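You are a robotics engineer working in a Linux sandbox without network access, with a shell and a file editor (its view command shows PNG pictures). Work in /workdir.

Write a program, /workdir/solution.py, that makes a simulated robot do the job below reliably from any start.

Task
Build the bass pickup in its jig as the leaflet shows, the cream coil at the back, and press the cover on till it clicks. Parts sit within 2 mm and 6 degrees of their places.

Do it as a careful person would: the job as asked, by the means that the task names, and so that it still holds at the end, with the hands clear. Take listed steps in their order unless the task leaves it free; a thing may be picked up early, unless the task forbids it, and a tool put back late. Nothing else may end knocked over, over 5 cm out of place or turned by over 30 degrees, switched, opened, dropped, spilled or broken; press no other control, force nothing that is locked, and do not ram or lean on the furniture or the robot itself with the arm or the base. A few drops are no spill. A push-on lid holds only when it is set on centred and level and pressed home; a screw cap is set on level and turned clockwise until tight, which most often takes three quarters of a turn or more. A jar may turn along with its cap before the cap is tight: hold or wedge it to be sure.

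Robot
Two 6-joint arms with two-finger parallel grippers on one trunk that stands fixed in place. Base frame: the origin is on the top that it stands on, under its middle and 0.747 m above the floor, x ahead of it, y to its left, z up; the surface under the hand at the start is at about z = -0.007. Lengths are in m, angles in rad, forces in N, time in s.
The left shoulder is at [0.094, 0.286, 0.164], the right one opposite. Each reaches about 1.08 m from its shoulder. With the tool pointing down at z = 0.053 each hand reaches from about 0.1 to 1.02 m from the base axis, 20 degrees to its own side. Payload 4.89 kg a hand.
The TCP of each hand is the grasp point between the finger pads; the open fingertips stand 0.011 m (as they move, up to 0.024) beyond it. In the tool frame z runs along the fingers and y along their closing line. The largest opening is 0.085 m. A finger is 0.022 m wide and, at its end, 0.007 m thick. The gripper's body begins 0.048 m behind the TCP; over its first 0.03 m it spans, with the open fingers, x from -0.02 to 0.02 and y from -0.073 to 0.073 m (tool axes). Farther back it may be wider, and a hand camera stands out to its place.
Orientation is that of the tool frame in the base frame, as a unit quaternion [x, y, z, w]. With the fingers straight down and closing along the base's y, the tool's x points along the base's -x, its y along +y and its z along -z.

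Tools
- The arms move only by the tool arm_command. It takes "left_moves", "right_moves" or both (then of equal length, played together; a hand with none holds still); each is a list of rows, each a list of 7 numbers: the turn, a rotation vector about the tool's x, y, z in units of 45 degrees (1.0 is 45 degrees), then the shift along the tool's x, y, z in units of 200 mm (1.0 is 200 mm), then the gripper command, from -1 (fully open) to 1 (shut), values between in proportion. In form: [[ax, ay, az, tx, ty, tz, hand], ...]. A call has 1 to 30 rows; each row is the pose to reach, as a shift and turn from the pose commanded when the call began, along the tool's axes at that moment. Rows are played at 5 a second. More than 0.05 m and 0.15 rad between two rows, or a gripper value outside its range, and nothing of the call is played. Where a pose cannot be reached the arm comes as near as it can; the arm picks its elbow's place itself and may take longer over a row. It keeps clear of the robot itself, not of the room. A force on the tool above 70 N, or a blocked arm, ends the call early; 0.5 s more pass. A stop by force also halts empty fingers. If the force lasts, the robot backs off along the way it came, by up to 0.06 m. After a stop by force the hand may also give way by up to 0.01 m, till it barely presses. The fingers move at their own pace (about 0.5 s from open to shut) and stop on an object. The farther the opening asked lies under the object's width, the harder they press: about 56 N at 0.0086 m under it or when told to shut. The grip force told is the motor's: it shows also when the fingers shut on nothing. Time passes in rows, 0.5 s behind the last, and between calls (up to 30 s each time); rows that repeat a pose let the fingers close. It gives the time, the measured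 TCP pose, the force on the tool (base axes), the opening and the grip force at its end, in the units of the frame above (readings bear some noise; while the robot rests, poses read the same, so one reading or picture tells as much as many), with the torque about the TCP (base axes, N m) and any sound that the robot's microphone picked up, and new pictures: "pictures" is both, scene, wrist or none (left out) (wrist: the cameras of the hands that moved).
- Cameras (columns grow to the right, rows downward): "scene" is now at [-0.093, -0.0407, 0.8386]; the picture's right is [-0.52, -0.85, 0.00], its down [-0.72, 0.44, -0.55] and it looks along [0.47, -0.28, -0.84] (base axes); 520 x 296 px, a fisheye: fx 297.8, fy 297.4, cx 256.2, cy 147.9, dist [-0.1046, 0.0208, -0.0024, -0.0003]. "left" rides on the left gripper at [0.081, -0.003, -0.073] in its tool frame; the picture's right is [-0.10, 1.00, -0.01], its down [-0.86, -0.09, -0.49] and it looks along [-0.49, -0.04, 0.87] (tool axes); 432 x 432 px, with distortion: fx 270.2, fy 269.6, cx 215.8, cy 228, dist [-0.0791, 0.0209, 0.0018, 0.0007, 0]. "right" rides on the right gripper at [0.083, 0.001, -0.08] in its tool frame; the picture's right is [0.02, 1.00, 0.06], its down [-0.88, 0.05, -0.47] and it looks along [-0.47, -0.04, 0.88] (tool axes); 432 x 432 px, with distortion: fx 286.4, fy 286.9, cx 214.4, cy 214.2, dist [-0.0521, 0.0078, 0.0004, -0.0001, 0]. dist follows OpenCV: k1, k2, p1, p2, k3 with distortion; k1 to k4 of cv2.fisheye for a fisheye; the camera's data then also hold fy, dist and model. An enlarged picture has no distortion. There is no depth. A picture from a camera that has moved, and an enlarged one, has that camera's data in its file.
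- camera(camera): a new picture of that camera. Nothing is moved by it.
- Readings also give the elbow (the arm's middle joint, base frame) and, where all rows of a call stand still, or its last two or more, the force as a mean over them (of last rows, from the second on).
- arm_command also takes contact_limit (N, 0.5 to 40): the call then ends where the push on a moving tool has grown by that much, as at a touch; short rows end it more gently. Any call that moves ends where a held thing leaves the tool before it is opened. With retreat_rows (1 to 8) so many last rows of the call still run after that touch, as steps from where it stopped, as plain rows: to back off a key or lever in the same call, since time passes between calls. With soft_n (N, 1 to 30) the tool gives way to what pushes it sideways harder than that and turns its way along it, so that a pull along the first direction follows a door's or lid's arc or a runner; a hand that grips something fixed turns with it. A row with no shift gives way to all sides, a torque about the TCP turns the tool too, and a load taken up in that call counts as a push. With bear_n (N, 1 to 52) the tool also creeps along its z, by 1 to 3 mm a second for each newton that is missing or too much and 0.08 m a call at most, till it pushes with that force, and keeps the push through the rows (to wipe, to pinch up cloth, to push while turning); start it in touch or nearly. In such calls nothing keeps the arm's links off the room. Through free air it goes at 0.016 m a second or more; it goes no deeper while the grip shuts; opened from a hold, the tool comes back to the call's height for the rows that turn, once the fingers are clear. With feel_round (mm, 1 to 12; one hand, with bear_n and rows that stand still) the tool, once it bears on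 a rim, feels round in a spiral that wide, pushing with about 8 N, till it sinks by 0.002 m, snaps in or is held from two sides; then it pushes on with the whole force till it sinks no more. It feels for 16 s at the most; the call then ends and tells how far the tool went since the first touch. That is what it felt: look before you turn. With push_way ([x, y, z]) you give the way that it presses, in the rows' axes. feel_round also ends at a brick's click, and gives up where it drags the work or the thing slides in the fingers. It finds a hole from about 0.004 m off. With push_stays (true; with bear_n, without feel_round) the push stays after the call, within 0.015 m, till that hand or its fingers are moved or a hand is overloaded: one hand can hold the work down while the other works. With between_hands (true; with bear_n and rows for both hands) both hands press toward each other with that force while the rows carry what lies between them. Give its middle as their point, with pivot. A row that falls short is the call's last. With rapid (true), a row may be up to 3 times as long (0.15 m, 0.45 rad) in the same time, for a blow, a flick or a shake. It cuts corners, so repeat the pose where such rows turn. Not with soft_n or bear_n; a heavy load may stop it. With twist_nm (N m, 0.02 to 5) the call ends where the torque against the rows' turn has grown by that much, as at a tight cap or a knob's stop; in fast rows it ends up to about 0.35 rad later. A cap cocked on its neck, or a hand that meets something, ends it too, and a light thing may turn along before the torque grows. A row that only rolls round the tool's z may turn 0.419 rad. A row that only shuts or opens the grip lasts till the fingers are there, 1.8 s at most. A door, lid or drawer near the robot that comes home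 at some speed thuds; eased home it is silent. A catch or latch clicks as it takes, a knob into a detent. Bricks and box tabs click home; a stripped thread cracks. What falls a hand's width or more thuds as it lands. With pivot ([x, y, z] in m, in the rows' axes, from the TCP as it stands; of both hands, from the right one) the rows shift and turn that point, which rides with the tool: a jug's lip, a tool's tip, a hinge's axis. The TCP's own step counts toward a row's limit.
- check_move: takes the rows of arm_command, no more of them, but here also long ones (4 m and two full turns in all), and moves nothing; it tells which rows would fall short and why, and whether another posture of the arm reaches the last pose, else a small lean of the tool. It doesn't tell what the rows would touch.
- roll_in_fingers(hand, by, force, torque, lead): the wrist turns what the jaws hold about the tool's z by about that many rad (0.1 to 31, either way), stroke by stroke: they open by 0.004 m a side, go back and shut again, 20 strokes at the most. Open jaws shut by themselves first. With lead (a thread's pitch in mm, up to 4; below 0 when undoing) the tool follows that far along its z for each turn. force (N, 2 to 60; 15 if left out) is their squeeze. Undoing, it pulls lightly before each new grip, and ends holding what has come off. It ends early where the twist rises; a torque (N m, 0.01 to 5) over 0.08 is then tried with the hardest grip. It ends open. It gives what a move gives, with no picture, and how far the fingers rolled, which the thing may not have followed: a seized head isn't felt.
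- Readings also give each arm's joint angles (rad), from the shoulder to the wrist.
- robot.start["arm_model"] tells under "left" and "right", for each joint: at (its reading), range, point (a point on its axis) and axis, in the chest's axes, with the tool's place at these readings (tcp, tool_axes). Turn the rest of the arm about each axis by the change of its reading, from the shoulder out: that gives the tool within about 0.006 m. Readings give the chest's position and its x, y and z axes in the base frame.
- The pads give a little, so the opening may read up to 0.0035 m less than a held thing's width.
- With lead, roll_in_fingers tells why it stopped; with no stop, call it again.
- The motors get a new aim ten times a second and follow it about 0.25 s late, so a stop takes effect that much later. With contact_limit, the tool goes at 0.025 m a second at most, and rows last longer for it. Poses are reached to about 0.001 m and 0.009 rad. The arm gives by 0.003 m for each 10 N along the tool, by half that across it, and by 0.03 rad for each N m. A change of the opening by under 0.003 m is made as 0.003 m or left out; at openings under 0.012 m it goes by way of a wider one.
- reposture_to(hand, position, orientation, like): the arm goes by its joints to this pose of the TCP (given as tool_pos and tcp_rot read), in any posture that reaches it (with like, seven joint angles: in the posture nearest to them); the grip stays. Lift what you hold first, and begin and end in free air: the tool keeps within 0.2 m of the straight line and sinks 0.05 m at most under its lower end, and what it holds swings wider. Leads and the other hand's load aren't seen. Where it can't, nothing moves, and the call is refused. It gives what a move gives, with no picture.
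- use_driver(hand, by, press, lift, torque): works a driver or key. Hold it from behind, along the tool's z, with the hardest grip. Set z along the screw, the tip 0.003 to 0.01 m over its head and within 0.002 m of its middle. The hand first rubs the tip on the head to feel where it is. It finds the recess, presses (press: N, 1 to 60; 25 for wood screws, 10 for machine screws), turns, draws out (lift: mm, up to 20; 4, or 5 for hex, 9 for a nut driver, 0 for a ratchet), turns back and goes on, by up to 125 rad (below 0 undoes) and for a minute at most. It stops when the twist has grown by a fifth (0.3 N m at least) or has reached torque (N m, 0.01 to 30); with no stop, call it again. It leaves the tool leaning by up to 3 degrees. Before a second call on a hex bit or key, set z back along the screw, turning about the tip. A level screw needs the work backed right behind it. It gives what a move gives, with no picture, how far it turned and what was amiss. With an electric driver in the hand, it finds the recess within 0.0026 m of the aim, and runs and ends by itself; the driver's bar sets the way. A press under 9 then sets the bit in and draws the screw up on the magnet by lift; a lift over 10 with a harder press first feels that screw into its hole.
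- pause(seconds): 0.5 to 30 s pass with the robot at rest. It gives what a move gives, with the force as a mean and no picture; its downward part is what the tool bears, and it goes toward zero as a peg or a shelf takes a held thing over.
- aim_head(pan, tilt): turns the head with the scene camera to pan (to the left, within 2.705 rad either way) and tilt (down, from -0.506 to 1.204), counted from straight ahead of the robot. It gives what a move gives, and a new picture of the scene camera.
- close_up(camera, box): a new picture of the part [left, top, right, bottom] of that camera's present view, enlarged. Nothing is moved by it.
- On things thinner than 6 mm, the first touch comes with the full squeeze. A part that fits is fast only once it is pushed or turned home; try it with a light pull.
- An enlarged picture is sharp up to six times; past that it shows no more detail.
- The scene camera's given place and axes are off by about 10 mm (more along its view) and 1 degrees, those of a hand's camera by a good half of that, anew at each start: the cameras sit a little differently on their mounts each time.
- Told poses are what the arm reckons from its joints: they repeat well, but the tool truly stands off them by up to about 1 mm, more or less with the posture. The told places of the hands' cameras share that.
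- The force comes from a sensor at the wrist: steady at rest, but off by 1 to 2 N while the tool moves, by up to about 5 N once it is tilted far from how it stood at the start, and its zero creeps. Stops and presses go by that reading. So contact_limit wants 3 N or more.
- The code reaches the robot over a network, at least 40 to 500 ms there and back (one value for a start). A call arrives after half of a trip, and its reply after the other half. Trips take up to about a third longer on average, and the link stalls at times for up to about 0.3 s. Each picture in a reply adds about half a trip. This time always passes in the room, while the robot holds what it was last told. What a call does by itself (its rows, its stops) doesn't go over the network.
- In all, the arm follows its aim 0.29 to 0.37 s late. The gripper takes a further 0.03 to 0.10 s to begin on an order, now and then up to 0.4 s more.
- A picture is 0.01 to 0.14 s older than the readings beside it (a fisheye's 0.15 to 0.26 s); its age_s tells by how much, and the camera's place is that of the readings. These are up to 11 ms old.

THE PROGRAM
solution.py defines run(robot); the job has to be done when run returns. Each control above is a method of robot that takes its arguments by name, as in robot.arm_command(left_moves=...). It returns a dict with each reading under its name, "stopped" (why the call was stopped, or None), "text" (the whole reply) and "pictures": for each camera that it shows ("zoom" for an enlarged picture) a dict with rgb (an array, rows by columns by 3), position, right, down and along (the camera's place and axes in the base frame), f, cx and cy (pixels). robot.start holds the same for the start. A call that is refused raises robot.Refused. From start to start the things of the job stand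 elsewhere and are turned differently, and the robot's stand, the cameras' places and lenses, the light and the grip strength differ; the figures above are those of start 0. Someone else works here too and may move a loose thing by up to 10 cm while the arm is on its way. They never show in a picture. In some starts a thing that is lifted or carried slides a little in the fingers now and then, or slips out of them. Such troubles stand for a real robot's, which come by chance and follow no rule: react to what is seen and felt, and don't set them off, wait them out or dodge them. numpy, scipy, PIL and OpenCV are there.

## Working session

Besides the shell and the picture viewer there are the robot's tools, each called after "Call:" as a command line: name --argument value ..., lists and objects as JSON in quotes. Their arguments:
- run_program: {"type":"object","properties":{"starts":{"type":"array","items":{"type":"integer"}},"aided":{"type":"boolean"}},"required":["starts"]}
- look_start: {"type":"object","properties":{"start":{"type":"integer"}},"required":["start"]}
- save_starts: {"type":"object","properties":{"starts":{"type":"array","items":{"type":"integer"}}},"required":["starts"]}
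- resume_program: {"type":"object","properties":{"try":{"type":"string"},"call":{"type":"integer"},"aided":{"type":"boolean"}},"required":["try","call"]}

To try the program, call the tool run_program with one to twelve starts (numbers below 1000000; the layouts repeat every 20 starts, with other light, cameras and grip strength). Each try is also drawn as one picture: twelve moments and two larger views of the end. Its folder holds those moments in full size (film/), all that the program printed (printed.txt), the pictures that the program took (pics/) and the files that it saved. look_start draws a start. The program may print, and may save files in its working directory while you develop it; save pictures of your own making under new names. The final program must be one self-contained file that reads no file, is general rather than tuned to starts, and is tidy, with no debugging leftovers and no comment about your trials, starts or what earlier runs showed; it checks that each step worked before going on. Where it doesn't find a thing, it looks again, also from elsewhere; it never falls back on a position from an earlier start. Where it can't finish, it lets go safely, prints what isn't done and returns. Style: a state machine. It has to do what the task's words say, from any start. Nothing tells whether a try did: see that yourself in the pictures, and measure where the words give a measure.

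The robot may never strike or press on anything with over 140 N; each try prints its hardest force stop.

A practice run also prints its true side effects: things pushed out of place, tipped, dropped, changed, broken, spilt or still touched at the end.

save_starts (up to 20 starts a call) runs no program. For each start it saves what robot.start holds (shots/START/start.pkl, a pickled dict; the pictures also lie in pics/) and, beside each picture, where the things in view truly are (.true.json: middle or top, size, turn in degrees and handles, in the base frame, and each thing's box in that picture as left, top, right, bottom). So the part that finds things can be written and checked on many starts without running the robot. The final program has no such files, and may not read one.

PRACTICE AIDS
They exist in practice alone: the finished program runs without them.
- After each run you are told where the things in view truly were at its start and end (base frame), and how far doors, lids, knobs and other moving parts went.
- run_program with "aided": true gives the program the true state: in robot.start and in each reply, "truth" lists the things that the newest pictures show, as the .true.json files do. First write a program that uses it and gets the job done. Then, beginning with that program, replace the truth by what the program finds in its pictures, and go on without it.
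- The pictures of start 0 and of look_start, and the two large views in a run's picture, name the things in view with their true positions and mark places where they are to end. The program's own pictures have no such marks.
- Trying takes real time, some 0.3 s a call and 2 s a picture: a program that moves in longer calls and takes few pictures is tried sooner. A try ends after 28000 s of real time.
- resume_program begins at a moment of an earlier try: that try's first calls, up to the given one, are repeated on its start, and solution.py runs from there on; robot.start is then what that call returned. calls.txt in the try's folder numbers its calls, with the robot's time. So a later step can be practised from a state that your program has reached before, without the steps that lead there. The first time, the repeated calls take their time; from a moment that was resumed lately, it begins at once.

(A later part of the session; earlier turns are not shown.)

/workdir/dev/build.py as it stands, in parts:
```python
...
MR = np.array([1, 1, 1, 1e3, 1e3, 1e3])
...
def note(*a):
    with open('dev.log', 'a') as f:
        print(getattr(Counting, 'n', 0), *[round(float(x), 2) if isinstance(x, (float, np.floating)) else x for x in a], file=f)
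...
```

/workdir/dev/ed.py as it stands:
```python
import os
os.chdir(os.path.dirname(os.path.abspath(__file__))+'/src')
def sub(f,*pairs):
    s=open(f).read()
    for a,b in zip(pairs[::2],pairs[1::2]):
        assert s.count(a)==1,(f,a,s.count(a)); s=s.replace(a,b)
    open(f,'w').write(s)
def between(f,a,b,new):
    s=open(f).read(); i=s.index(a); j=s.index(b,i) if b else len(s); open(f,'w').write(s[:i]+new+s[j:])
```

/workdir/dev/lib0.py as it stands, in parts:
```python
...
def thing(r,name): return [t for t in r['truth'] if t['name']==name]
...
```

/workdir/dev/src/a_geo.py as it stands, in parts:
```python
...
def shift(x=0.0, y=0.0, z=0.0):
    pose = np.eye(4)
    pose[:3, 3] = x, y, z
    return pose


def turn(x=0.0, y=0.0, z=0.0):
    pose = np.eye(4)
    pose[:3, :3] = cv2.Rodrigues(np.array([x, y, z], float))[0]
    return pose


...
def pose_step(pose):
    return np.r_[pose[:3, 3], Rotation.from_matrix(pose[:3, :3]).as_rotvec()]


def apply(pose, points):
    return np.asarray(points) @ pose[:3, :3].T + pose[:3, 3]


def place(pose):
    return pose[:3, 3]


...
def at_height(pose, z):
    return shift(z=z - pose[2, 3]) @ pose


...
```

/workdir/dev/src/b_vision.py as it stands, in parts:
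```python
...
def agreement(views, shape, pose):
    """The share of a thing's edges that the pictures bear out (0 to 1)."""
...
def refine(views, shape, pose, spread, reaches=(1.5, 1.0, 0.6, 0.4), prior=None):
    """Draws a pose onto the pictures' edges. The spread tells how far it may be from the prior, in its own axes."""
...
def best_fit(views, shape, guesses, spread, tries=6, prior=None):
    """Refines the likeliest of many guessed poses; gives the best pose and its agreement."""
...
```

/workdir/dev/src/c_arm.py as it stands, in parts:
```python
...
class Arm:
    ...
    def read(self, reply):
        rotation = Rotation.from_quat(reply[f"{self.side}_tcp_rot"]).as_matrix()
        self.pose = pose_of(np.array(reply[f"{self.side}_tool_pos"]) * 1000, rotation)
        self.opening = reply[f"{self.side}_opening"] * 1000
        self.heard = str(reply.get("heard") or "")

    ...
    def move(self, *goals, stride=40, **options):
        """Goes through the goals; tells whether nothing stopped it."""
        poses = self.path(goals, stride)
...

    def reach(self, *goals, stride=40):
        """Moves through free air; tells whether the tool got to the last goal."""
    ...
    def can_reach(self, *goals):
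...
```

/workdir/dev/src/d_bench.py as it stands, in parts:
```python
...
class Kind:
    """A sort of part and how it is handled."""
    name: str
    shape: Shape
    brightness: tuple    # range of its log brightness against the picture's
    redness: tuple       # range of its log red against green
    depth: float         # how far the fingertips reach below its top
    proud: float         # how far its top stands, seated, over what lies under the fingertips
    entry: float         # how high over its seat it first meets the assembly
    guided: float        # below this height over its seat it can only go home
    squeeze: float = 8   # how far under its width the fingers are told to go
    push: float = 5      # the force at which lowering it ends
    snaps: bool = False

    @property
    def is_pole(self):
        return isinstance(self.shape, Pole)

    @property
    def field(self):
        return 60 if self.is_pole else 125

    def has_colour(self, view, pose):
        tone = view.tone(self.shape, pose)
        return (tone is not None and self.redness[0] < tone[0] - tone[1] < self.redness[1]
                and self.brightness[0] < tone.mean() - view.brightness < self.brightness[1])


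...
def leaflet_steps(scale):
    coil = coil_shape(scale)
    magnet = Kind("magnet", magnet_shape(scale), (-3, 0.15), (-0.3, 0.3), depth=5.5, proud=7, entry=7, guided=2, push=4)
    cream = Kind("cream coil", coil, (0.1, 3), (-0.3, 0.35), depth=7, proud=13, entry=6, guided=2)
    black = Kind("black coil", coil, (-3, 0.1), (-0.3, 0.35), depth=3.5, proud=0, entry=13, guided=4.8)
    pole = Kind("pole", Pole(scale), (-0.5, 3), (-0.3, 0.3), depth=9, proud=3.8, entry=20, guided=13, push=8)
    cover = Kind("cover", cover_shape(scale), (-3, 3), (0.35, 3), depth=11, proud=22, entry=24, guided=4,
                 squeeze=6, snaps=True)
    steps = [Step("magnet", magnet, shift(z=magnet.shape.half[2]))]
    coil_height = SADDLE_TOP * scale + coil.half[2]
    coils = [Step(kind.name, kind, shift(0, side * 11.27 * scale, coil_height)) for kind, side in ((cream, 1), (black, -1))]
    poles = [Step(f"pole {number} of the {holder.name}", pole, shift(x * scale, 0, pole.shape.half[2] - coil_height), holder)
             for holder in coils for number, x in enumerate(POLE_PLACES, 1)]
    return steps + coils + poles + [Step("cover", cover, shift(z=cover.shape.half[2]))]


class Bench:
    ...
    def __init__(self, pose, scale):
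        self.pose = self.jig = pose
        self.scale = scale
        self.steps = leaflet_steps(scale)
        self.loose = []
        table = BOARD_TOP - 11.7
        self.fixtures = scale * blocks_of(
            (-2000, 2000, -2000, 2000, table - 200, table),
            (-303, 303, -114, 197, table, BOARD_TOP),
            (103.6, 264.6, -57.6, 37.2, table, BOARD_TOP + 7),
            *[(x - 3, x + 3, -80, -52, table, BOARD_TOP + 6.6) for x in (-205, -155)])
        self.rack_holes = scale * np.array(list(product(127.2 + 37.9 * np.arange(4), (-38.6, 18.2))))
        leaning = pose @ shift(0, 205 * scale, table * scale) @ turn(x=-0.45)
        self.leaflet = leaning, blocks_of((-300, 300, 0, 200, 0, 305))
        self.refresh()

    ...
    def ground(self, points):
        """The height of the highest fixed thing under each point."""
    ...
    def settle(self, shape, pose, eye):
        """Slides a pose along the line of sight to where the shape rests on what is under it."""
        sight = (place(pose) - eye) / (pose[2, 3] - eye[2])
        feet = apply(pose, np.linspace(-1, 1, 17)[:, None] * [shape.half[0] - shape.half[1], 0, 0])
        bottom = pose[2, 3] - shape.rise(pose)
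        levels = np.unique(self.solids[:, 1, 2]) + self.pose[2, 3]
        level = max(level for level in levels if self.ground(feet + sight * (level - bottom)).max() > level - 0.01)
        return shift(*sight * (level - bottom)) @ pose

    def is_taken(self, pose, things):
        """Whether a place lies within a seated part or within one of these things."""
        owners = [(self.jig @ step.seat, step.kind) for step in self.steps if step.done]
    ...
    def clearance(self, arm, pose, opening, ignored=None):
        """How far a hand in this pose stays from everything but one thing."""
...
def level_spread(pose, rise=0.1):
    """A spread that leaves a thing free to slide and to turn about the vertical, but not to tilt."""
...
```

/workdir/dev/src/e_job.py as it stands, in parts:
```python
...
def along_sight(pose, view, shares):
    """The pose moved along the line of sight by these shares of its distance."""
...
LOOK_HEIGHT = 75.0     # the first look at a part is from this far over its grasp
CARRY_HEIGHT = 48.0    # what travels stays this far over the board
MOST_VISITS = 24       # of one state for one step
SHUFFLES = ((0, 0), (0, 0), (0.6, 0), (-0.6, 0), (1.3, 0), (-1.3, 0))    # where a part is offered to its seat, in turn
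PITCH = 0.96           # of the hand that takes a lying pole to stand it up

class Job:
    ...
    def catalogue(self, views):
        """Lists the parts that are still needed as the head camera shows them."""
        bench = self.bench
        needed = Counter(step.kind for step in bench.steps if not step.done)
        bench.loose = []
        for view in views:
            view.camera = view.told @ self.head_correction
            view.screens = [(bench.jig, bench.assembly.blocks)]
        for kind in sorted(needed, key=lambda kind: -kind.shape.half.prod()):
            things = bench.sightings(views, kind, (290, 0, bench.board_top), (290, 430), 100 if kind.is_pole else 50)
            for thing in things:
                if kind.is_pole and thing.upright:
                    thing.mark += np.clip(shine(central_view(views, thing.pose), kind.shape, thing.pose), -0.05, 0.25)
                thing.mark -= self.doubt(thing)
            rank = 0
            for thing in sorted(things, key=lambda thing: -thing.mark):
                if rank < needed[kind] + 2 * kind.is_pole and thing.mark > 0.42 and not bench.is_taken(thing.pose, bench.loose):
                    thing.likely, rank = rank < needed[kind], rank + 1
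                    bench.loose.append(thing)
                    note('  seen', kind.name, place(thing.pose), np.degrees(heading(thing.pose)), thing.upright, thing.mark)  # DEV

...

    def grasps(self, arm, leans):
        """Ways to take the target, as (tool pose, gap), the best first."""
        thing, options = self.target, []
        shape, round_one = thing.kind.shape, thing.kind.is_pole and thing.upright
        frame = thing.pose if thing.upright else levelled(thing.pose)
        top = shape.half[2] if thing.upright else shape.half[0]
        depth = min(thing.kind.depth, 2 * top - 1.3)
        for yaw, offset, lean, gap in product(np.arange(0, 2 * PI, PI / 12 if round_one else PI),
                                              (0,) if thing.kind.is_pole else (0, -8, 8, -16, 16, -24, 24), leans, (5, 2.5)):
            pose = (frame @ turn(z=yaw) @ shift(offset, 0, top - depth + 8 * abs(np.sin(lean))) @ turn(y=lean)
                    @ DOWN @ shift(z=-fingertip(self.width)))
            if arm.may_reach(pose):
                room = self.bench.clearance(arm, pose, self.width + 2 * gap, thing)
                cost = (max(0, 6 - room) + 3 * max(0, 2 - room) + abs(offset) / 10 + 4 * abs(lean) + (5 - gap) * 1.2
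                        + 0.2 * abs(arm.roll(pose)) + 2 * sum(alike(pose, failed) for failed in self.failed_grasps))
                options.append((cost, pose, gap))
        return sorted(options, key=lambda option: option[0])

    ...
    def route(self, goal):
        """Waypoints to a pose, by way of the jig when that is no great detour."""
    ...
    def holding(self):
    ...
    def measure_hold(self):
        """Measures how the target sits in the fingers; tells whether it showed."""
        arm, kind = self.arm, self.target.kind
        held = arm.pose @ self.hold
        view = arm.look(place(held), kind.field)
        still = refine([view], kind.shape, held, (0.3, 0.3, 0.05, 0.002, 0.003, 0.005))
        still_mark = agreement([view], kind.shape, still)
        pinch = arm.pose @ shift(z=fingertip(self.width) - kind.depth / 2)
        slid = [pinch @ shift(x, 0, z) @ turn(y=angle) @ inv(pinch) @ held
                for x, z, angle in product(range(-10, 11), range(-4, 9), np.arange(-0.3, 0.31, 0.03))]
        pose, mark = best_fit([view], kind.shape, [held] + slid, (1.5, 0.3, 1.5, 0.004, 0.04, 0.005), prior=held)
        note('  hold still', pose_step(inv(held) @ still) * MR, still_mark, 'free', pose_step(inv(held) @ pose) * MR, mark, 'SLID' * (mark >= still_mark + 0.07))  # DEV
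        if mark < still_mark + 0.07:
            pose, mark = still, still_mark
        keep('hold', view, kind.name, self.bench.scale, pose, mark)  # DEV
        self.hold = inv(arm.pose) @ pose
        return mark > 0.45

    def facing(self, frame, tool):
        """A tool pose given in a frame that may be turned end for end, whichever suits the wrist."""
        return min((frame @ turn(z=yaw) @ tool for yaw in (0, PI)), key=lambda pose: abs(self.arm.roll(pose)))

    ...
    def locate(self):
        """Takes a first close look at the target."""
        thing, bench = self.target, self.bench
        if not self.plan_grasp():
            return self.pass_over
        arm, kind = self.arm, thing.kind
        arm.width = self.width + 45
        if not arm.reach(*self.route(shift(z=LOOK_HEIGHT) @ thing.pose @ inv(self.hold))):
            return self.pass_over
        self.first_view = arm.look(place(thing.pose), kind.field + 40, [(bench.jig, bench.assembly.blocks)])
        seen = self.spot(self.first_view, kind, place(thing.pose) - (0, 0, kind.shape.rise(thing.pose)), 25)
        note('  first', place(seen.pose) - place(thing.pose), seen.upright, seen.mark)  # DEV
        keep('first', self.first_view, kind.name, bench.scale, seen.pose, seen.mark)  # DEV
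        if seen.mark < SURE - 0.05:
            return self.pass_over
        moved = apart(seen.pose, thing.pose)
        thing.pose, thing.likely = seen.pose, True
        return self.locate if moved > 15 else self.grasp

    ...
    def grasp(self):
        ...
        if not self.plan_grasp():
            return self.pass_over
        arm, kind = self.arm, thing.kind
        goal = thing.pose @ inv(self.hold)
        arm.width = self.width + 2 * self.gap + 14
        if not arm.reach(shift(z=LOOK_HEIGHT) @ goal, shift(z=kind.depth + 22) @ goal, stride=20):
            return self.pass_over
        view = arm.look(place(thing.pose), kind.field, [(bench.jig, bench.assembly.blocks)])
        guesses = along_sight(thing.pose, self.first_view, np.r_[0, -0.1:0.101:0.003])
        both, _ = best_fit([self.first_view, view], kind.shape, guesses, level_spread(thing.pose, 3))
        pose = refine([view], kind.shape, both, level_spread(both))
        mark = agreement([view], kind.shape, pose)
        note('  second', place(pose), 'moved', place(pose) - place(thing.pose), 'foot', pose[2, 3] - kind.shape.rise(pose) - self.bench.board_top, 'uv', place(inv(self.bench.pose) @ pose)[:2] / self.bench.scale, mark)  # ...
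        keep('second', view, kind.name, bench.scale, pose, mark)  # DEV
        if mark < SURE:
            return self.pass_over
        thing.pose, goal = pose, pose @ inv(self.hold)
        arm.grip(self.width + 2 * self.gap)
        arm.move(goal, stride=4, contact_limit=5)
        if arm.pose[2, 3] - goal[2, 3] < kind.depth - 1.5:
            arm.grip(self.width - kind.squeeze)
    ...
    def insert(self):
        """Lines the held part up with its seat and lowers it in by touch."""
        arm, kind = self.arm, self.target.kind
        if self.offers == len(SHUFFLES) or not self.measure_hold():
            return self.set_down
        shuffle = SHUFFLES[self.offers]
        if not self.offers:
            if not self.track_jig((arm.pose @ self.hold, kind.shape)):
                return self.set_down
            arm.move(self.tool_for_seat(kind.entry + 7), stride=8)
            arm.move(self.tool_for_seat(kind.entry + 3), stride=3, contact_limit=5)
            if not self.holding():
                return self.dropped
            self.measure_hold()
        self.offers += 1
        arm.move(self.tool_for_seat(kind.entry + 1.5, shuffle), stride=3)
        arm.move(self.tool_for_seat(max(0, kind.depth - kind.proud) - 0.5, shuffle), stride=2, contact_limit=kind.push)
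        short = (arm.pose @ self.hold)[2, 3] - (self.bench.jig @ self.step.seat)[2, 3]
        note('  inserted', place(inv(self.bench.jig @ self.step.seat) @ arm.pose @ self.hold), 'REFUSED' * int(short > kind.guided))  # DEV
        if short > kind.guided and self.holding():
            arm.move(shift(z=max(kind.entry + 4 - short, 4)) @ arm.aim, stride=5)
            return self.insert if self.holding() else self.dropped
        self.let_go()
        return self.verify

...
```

View /workdir/pics/m.png

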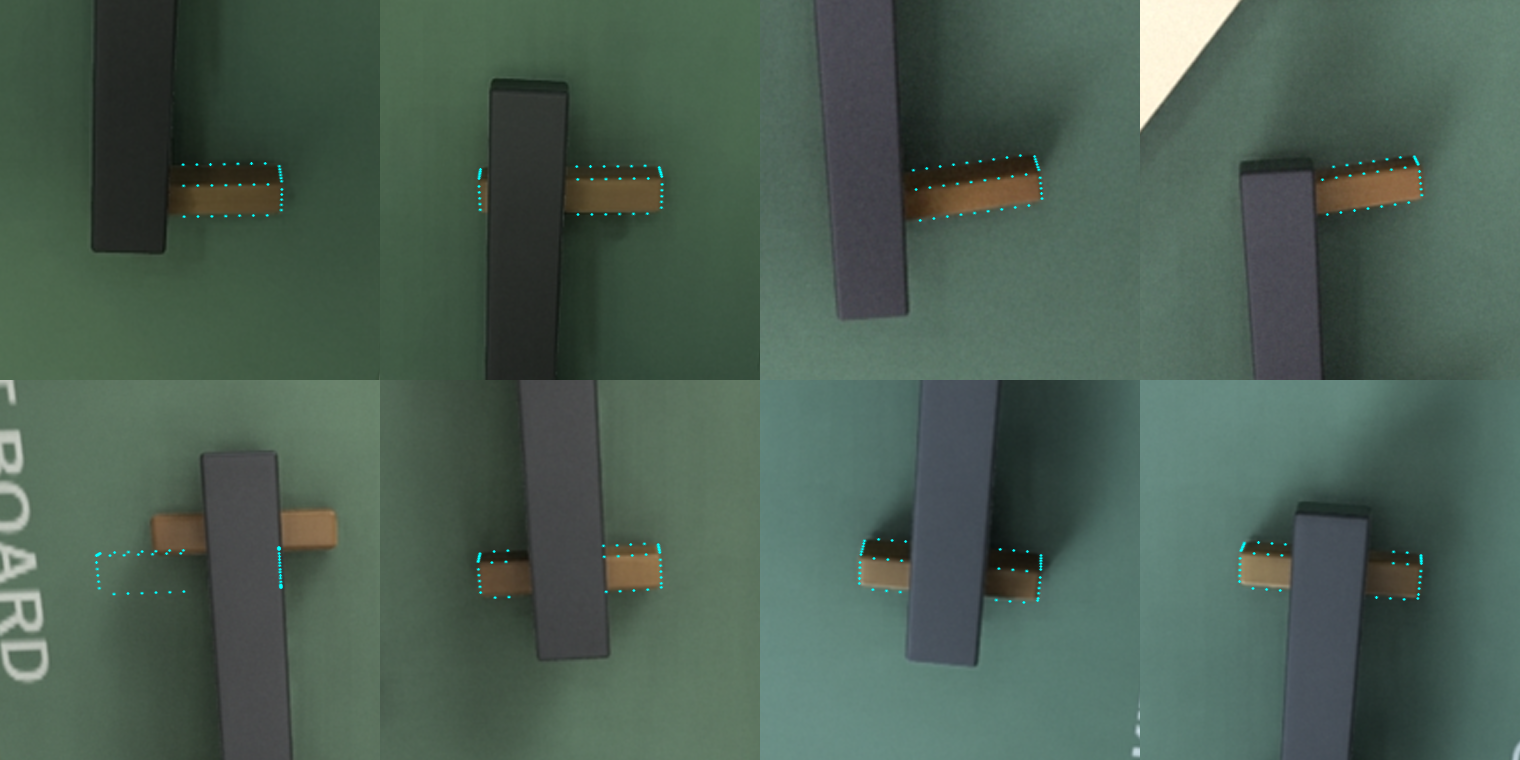

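```bash
cd /workdir/dev; grep CAL ../runs/012_start*/dev.log; python - <<'E'
from ed import *
sub('d_bench.py','for x in (-205, -155)])','for x in (-204.3, -155)])',
'depth=5.5, proud=7, entry=7, guided=2, push=4)','depth=5.5, proud=7, entry=7.1, guided=2,\n                  squeeze=13, push=4)',
'proud=13, entry=6, guided=2','proud=13, entry=5.8, guided=2',
'proud=22, entry=24, guided=4','proud=22, entry=20, guided=4',
'''        level = max(level for level in levels if self.ground(feet + sight * (level - bottom)).max() > level - 0.01)
''','''        level = max(level for level in levels if self.ground(feet + sight * (level - bottom)).max() > level - 0.01)
        sunk = apply(inv(self.pose), place(pose) + sight * (self.board_top - bottom))
        if isinstance(shape, Pole) and pose[2, 2] > 0.95 and norm(self.rack_holes - sunk[:2], axis=1).min() < 4:
            level = self.board_top
''','''        feet = apply(pose, np.linspace(-1, 1, 17)[:, None] * [shape.half[0] - shape.half[1], 0, 0])
''','''        feet = apply(pose, np.linspace(-0.8, 0.8, 17)[:, None] * shape.half * (shape.half == shape.half.max()))
''','''    @property
    def board_top(self):
''','''    @property
    def screens(self):
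        """What may hide a loose part from a camera."""
        return [(self.jig, self.assembly.blocks), (self.pose, self.fixtures[2:3] - [[0, 0, 0], [0, 0, 1]])]

    @property
    def board_top(self):
''')
s=open('e_job.py').read().replace('[(bench.jig, bench.assembly.blocks)]','bench.screens'); open('e_job.py','w').write(s)
sub('e_job.py','''        if not arm.reach(*self.route(shift(z=LOOK_HEIGHT) @ thing.pose @ inv(self.hold))):
            return self.pass_over
''','''        station = shift(z=LOOK_HEIGHT) @ thing.pose @ inv(self.hold)
        steeper = at_height(station @ shift(x=-45), station[2, 3])
        if bench.clearance(arm, steeper, arm.width) > 8 and arm.can_reach(*self.route(steeper)):
            station = steeper
        if not arm.reach(*self.route(station)):
            return self.pass_over
''','''        guesses = along_sight(thing.pose, self.first_view, np.r_[0, -0.1:0.101:0.003])
        both, _ = best_fit([self.first_view, view], kind.shape, guesses, level_spread(thing.pose, 3))
        pose = refine([view], kind.shape, both, level_spread(both))
        mark = agreement([view], kind.shape, pose)
''','''        pose = self.triangulate(thing, self.first_view, view)
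        mark = agreement([view], kind.shape, pose)
''','''    def grasps(self, arm, leans):
''','''    def triangulate(self, thing, first, second):
        """A thing's pose from two views. If it rests on a known surface, that tells its height better than they do."""
        shape, views = thing.kind.shape, [first, second]
        guesses = along_sight(thing.pose, first, np.r_[0, -0.1:0.101:0.003])
        pose, mark = best_fit(views, shape, guesses, level_spread(thing.pose, 3))
        rested = self.bench.settle(shape, pose, place(first.camera))
        rested = refine(views, shape, rested, level_spread(rested, 0.01))
        note('  tri', pose[2, 3] - rested[2, 3], mark, agreement(views, shape, rested))  # DEV
        if abs(rested[2, 3] - pose[2, 3]) < 1.8 or agreement(views, shape, rested) > mark - 0.03:
            pose = rested
        tilts = [guess @ turn(y=angle) for guess in along_sight(pose, first, np.r_[0, -0.06:0.061:0.004])
                 for angle in np.r_[0, -0.5:0.51:0.02]]
        tilted, tilted_mark = best_fit(views, shape, tilts, (3, 3, 3, 0.05, 0.1, 0.1))
        note('  tilt', pose_step(inv(pose) @ tilted) * MR, tilted_mark, 'TILTED' * int(tilted_mark > mark + 0.08 and norm(tilted[2, :3] - pose[2, :3]) > 0.07))  # DEV
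        if tilted_mark > mark + 0.08 and norm(tilted[2, :3] - pose[2, :3]) > 0.07:
            pose = tilted
        return refine([second], shape, pose, level_spread(pose, 0.01))

    def grasps(self, arm, leans):
''','''        if mark < still_mark + 0.07:
            pose, mark = still, still_mark
''','''        slide = pose_step(inv(still) @ pose)
        if mark < still_mark + 0.07 or (norm(slide[:3]) < 2 and abs(slide[4]) < 0.03):
            pose, mark = still, still_mark
        else:  # DEV
            note('  SLID')  # DEV
''',", mark, 'SLID' * (mark >= still_mark + 0.07))",", mark)",
'''SHUFFLES = ((0, 0), (0, 0), (0.6, 0), (-0.6, 0), (1.3, 0), (-1.3, 0))    # where a part is offered to its seat, in turn
''','''SHUFFLES = ((0, 0), (0, 0), (0.7, 0), (-0.7, 0), (0, 0.6), (0, -0.6), (1.4, 0), (-1.4, 0),
            (0.7, 0.5), (-0.7, -0.5), (0.7, -0.5), (-0.7, 0.5))    # where a part is offered to its seat, in turn
''','''        if short > kind.guided and self.holding():
            arm.move(shift(z=max(kind.entry + 4 - short, 4)) @ arm.aim, stride=5)
''','''        if short > kind.guided and self.holding():
            self.correct_hold(kind.entry * self.bench.scale - short)
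            arm.move(shift(z=max(kind.entry + 4 - short, 4)) @ arm.aim, stride=5)
''','''    def facing(self, frame, tool):
''','''    def correct_hold(self, higher):
        """A touch has shown the held part to be so much higher than it looked: it is nearer along the line of sight."""
        arm = self.arm
        held = arm.pose @ self.hold
        sight = place(arm.pose @ arm.mount @ arm.correction) - place(held)
        if 0.9 < abs(higher) < 4:
            note('  CORRECTED', higher)  # DEV
            self.hold = inv(arm.pose) @ shift(*sight * 0.8 * higher / sight[2]) @ held

    def facing(self, frame, tool):
''','MOST_VISITS = 24 ','MOST_VISITS = 40 ')
E
cd ..; python dev/build.py
```

```text
../runs/012_start1/dev.log:34   CAL left [234.72  17.26  19.74] -1.47 scale 101.1 [ 0.66  1.29  5.61 -7.17 13.42 -5.8 ] miss 0.22
../runs/012_start3/dev.log:33   CAL left [258.36   3.15  20.7 ] -1.69 scale 99.74 [-3.11  2.38 -0.2   2.24  6.32 -3.58] miss 0.21
../runs/012_start4/dev.log:34   CAL left [220.12  45.39  17.15] -1.46 scale 100.83 [  0.42   1.45  -5.59   0.57   2.97 -17.02] miss 0.3
../runs/012_start5/dev.log:33   CAL left [303.36 -52.95  17.78] -1.45 scale 100.22 [ 2.11  1.   -2.73  0.06 -2.34 -4.66] miss 0.16
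1449 lines
```

Call:
run_program --starts '[1,4,5,6,7,8,9]'

```text
start 1: the program ran to its end; ended at 716 s after 536 calls; force stops 0; side effects: none; picture: runs/013_start1/film.png
truly, at the start (base frame, m): bar magnet middle [0.159, 0.186, 0.016], turned 93.0 degrees; cream coil middle [0.21, 0.139, 0.012], turned -117.0 degrees; black coil middle [0.274, 0.204, 0.012], turned -84.0 degrees; pole piece middle [0.392, -0.104, 0.018], turned -121.0 degrees; pole piece middle [0.357, -0.043, 0.018], turned -78.0 degrees; pole piece middle [0.357, -0.072, 0.018], turned -167.0 degrees; pole piece middle [0.324, -0.033, 0.018], turned -81.0 degrees; pickup cover middle [0.328, 0.056, 0.018], turned -165.0 degrees; pickup leaflet middle [0.549, 0.075, 0.127], turned -83.0 degrees; blue band t-shirt middle [0.628, 0.448, 0.036], its own corners (two of the hem, then the upper outer ends) [[0.608, 0.558, -0.004], [0.652, 0.433, -0.005], [0.496, 0.528, -0.004], [0.683, 0.525, -0.005]], the middle of its top edge [0.609, 0.32, -0.003], 13% lying open; pickup kit board middle [0.278, 0.022, 0.008], turned -84.0 degrees; pickup base plate middle [0.235, 0.017, 0.025], turned -84.0 degrees
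truly, at the end (base frame, m): black coil middle [0.224, 0.017, 0.034], turned -84.0 degrees; pickup cover middle [0.328, 0.056, 0.018], turned -165.0 degrees; blue band t-shirt middle [0.628, 0.448, 0.036], its own corners (two of the hem, then the upper outer ends) [[0.608, 0.558, -0.004], [0.652, 0.433, -0.005], [0.496, 0.528, -0.004], [0.683, 0.525, -0.005]], the middle of its top edge [0.609, 0.32, -0.003], 13% lying open; pickup leaflet middle [0.549, 0.075, 0.127], turned -83.0 degrees; pickup kit board middle [0.278, 0.022, 0.008], turned -84.0 degrees; pickup base plate middle [0.235, 0.018, 0.025], turned -84.0 degrees
Not done: pole 4 of the black coil, cover

start 4: the program ran to its end; ended at 485 s after 435 calls; force stops 0; side effects: none; picture: runs/013_start4/film.png
truly, at the start (base frame, m): bar magnet middle [0.136, 0.219, 0.013], turned -84.0 degrees; cream coil middle [0.198, 0.225, 0.01], turned -84.0 degrees; black coil middle [0.259, 0.231, 0.01], turned -84.0 degrees; pickup cover middle [0.331, 0.038, 0.015], turned 174.0 degrees; blue band t-shirt middle [0.612, 0.476, 0.033], its own corners (two of the hem, then the upper outer ends) [[0.592, 0.587, -0.007], [0.636, 0.462, -0.007], [0.48, 0.556, -0.007], [0.667, 0.554, -0.007]], the middle of its top edge [0.594, 0.348, -0.005], 13% lying open; pickup leaflet middle [0.539, 0.077, 0.124], turned -84.0 degrees; folded band t-shirt middle [0.882, 0.553, 0.021], turned -173.0 degrees; folded band t-shirt middle [0.875, 0.546, 0.001], turned -176.0 degrees; pickup kit board middle [0.263, 0.05, 0.005], turned -84.0 degrees
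truly, at the end (base frame, m): cream coil middle [0.232, 0.046, 0.031], turned -85.0 degrees; black coil middle [0.209, 0.044, 0.031], turned -84.0 degrees; pole piece middle [0.233, 0.037, 0.029], turned -39.0 degrees; pole piece middle [0.21, 0.035, 0.029], turned -164.0 degrees; pole piece middle [0.23, 0.073, 0.029], turned 154.0 degrees; pole piece middle [0.231, 0.055, 0.029], turned 166.0 degrees; pole piece middle [0.211, 0.017, 0.029], turned 171.0 degrees; pole piece middle [0.206, 0.071, 0.029], turned 61.0 degrees; pole piece middle [0.235, 0.019, 0.029], turned -29.0 degrees; pole piece middle [0.208, 0.053, 0.029], turned 157.0 degrees; pickup cover middle [0.221, 0.045, 0.029], turned 95.0 degrees; pickup base plate middle [0.221, 0.045, 0.022], turned -84.0 degrees; pickup kit board middle [0.263, 0.05, 0.005], turned -84.0 degrees; pickup leaflet middle [0.539, 0.077, 0.124], turned -84.0 degrees
The pickup is built and its cover has clicked home.

start 5: the program ran to its end; ended at 2484 s after 1734 calls; force stops 0; side effects: none; picture: runs/013_start5/film.png
truly, at the start (base frame, m): bar magnet middle [0.218, 0.118, 0.014], turned -84.0 degrees; cream coil middle [0.288, 0.056, 0.011], turned 90.0 degrees; black coil middle [0.393, 0.067, 0.011], turned -57.0 degrees; pole piece middle [0.427, -0.284, 0.016], turned -81.0 degrees; pole piece middle [0.457, -0.202, 0.016], turned -71.0 degrees; pole piece middle [0.376, -0.372, 0.005], turned -117.0 degrees; pole piece middle [0.446, -0.154, 0.016], turned -13.0 degrees; pole piece middle [0.391, -0.159, 0.016], turned -153.0 degrees; pickup cover middle [0.456, -0.018, 0.016], turned -73.0 degrees; pickup leaflet middle [0.626, -0.01, 0.125], turned -83.0 degrees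; pickup kit board middle [0.346, -0.048, 0.006], turned -84.0 degrees; pickup base plate middle [0.304, -0.053, 0.023], turned -84.0 degrees
truly, at the end (base frame, m): cream coil middle [0.322, -0.044, 0.034], turned 96.0 degrees; black coil middle [0.3, -0.046, 0.034], turned -84.0 degrees; pole piece middle [0.322, -0.035, 0.032], turned -139.0 degrees; pole piece middle [0.325, -0.07, 0.031], turned -104.0 degrees; pole piece middle [0.323, -0.053, 0.031], turned 70.0 degrees; pole piece middle [0.297, -0.02, 0.033], turned -117.0 degrees; pole piece middle [0.319, -0.018, 0.033], turned -93.0 degrees; pole piece middle [0.303, -0.073, 0.031], turned -140.0 degrees; pole piece middle [0.299, -0.037, 0.032], turned -50.0 degrees; pole piece middle [0.301, -0.056, 0.031], turned 174.0 degrees; pickup cover middle [0.311, -0.045, 0.032], turned -84.0 degrees; pickup base plate middle [0.311, -0.045, 0.025], turned -84.0 degrees; pickup kit board middle [0.352, -0.042, 0.006], turned -84.0 degrees; pickup leaflet middle [0.626, -0.01, 0.125], turned -83.0 degrees
Not done: cover

start 6: the program ran to its end; ended at 505 s after 356 calls; force stops 0; side effects: none; picture: runs/013_start6/film.png
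truly, at the start (base frame, m): bar magnet middle [0.225, 0.252, 0.02], turned -84.0 degrees; cream coil middle [0.289, 0.259, 0.016], turned -84.0 degrees; black coil middle [0.364, 0.198, 0.016], turned 71.0 degrees; pole piece middle [0.438, -0.075, 0.022], turned -41.0 degrees; pole piece middle [0.471, -0.05, 0.022], turned 64.0 degrees; pole piece middle [0.515, 0.085, 0.022], turned 63.0 degrees; pole piece middle [0.377, -0.069, 0.022], turned 80.0 degrees; pickup cover middle [0.437, 0.095, 0.022], turned 38.0 degrees; pickup leaflet middle [0.634, 0.107, 0.13], turned -84.0 degrees; pickup kit board middle [0.357, 0.078, 0.011], turned -84.0 degrees; pickup base plate middle [0.313, 0.073, 0.029], turned -84.0 degrees
truly, at the end (base frame, m): cream coil middle [0.326, 0.075, 0.038], turned -84.0 degrees; black coil middle [0.302, 0.073, 0.038], turned 96.0 degrees; pole piece middle [0.324, 0.084, 0.036], turned 21.0 degrees; pole piece middle [0.326, 0.066, 0.036], turned 130.0 degrees; pole piece middle [0.299, 0.1, 0.036], turned -106.0 degrees; pole piece middle [0.301, 0.082, 0.036], turned -67.0 degrees; pole piece middle [0.322, 0.103, 0.036], turned -5.0 degrees; pole piece middle [0.305, 0.045, 0.036], turned 131.0 degrees; pole piece middle [0.329, 0.047, 0.036], turned -82.0 degrees; pole piece middle [0.303, 0.063, 0.036], turned 150.0 degrees; pickup cover middle [0.314, 0.074, 0.036], turned 96.0 degrees; pickup base plate middle [0.314, 0.074, 0.029], turned -84.0 degrees; pickup kit board middle [0.357, 0.078, 0.011], turned -84.0 degrees; pickup leaflet middle [0.634, 0.107, 0.13], turned -84.0 degrees
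The pickup is built and its cover has clicked home.

start 7: the program ran to its end; ended at 512 s after 364 calls; force stops 0; side effects: none; picture: runs/013_start7/film.png
truly, at the start (base frame, m): bar magnet middle [0.273, 0.193, 0.016], turned -95.0 degrees; cream coil middle [0.334, 0.187, 0.012], turned -95.0 degrees; black coil middle [0.391, 0.13, 0.012], turned -55.0 degrees; pole piece middle [0.377, 0.096, 0.018], turned -55.0 degrees; pole piece middle [0.375, -0.095, 0.018], turned 89.0 degrees; pickup cover middle [0.462, 0.041, 0.018], turned 3.0 degrees; pickup leaflet middle [0.64, -0.021, 0.127], turned -95.0 degrees; pickup kit board middle [0.364, 0.005, 0.008], turned -95.0 degrees; pickup base plate middle [0.322, 0.009, 0.025], turned -95.0 degrees; blue band t-shirt middle [0.788, 0.357, 0.036], its own corners (two of the hem, then the upper outer ends) [[0.79, 0.469, -0.004], [0.809, 0.338, -0.004], [0.674, 0.461, -0.004], [0.857, 0.422, -0.004]], the middle of its top edge [0.746, 0.234, -0.002], 13% lying open
truly, at the end (base frame, m): cream coil middle [0.334, 0.008, 0.034], turned -95.0 degrees; black coil middle [0.311, 0.009, 0.034], turned -96.0 degrees; pole piece middle [0.334, 0.017, 0.031], turned 118.0 degrees; pole piece middle [0.331, -0.019, 0.031], turned -17.0 degrees; pole piece middle [0.314, 0.036, 0.031], turned 97.0 degrees; pole piece middle [0.31, 0.0, 0.031], turned -144.0 degrees; pole piece middle [0.312, 0.018, 0.031], turned 49.0 degrees; pole piece middle [0.308, -0.018, 0.031], turned 38.0 degrees; pole piece middle [0.333, -0.001, 0.031], turned -48.0 degrees; pole piece middle [0.336, 0.034, 0.031], turned -108.0 degrees; pickup cover middle [0.322, 0.009, 0.031], turned -96.0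 degrees; pickup base plate middle [0.322, 0.009, 0.025], turned -95.0 degrees; pickup kit board middle [0.364, 0.005, 0.008], turned -95.0 degrees; pickup leaflet middle [0.64, -0.021, 0.127], turned -95.0 degrees
The pickup is built and its cover has clicked home.

start 8: the program ran to its end; ended at 446 s after 348 calls; force stops 0; side effects: none; picture: runs/013_start8/film.png
truly, at the start (base frame, m): bar magnet middle [0.277, 0.232, 0.022], turned 81.0 degrees; cream coil middle [0.296, 0.16, 0.018], turned -120.0 degrees; black coil middle [0.392, 0.219, 0.018], turned -97.0 degrees; pole piece middle [0.379, -0.023, 0.023], turned -103.0 degrees; pickup cover middle [0.427, 0.084, 0.023], turned 66.0 degrees; pickup leaflet middle [0.633, 0.016, 0.132], turned -96.0 degrees; blue band t-shirt middle [0.789, 0.376, 0.041], its own corners (two of the hem, then the upper outer ends) [[0.793, 0.488, 0.001], [0.809, 0.356, 0.0], [0.678, 0.483, 0.0], [0.86, 0.44, 0.0]], the middle of its top edge [0.743, 0.255, 0.002], 13% lying open; pickup kit board middle [0.355, 0.035, 0.013], turned -97.0 degrees; pickup base plate middle [0.311, 0.041, 0.031], turned -97.0 degrees
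truly, at the end (base frame, m): cream coil middle [0.324, 0.039, 0.04], turned -97.0 degrees; black coil middle [0.3, 0.042, 0.04], turned -97.0 degrees; pole piece middle [0.327, 0.067, 0.038], turned 136.0 degrees; pole piece middle [0.304, 0.069, 0.038], turned 70.0 degrees; pole piece middle [0.302, 0.051, 0.038], turned -49.0 degrees; pole piece middle [0.299, 0.033, 0.038], turned -132.0 degrees; pole piece middle [0.297, 0.014, 0.038], turned 74.0 degrees; pole piece middle [0.32, 0.012, 0.038], turned 38.0 degrees; pole piece middle [0.322, 0.03, 0.038], turned -131.0 degrees; pole piece middle [0.325, 0.049, 0.038], turned -149.0 degrees; pickup cover middle [0.312, 0.041, 0.038], turned 84.0 degrees; pickup base plate middle [0.312, 0.041, 0.031], turned -97.0 degrees; pickup kit board middle [0.355, 0.035, 0.013], turned -97.0 degrees; pickup leaflet middle [0.633, 0.016, 0.132], turned -96.0 degrees
The pickup is built and its cover has clicked home.

start 9: the program ran to its end; ended at 595 s after 425 calls; force stops 0; side effects: none; picture: runs/013_start9/film.png
truly, at the start (base frame, m): bar magnet middle [0.251, 0.235, 0.017], turned -96.0 degrees; cream coil middle [0.313, 0.228, 0.013], turned -96.0 degrees; black coil middle [0.386, 0.166, 0.013], turned 57.0 degrees; pickup cover middle [0.407, 0.03, 0.018], turned 138.0 degrees; pickup leaflet middle [0.618, 0.02, 0.127], turned -96.0 degrees; blue band t-shirt middle [0.771, 0.387, 0.036], its own corners (two of the hem, then the upper outer ends) [[0.774, 0.5, -0.004], [0.792, 0.368, -0.004], [0.658, 0.493, -0.004], [0.841, 0.452, -0.004]], the middle of its top edge [0.727, 0.266, -0.002], 13% lying open; pickup kit board middle [0.341, 0.042, 0.008], turned -96.0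 degrees; pickup base plate middle [0.298, 0.046, 0.026], turned -96.0 degrees
truly, at the end (base frame, m): cream coil middle [0.311, 0.045, 0.035], turned -96.0 degrees; black coil middle [0.287, 0.047, 0.035], turned 84.0 degrees; pole piece middle [0.286, 0.038, 0.032], turned -86.0 degrees; pole piece middle [0.308, 0.018, 0.032], turned -174.0 degrees; pole piece middle [0.289, 0.056, 0.032], turned -84.0 degrees; pole piece middle [0.29, 0.075, 0.032], turned 164.0 degrees; pole piece middle [0.314, 0.072, 0.032], turned -128.0 degrees; pole piece middle [0.284, 0.02, 0.032], turned 141.0 degrees; pole piece middle [0.312, 0.053, 0.032], turned 74.0 degrees; pole piece middle [0.309, 0.035, 0.032], turned -154.0 degrees; pickup cover middle [0.299, 0.046, 0.032], turned 84.0 degrees; pickup base plate middle [0.299, 0.046, 0.026], turned -96.0 degrees; pickup kit board middle [0.341, 0.042, 0.008], turned -96.0 degrees; pickup leaflet middle [0.618, 0.02, 0.127], turned -96.0 degrees
The pickup is built and its cover has clicked home.
```

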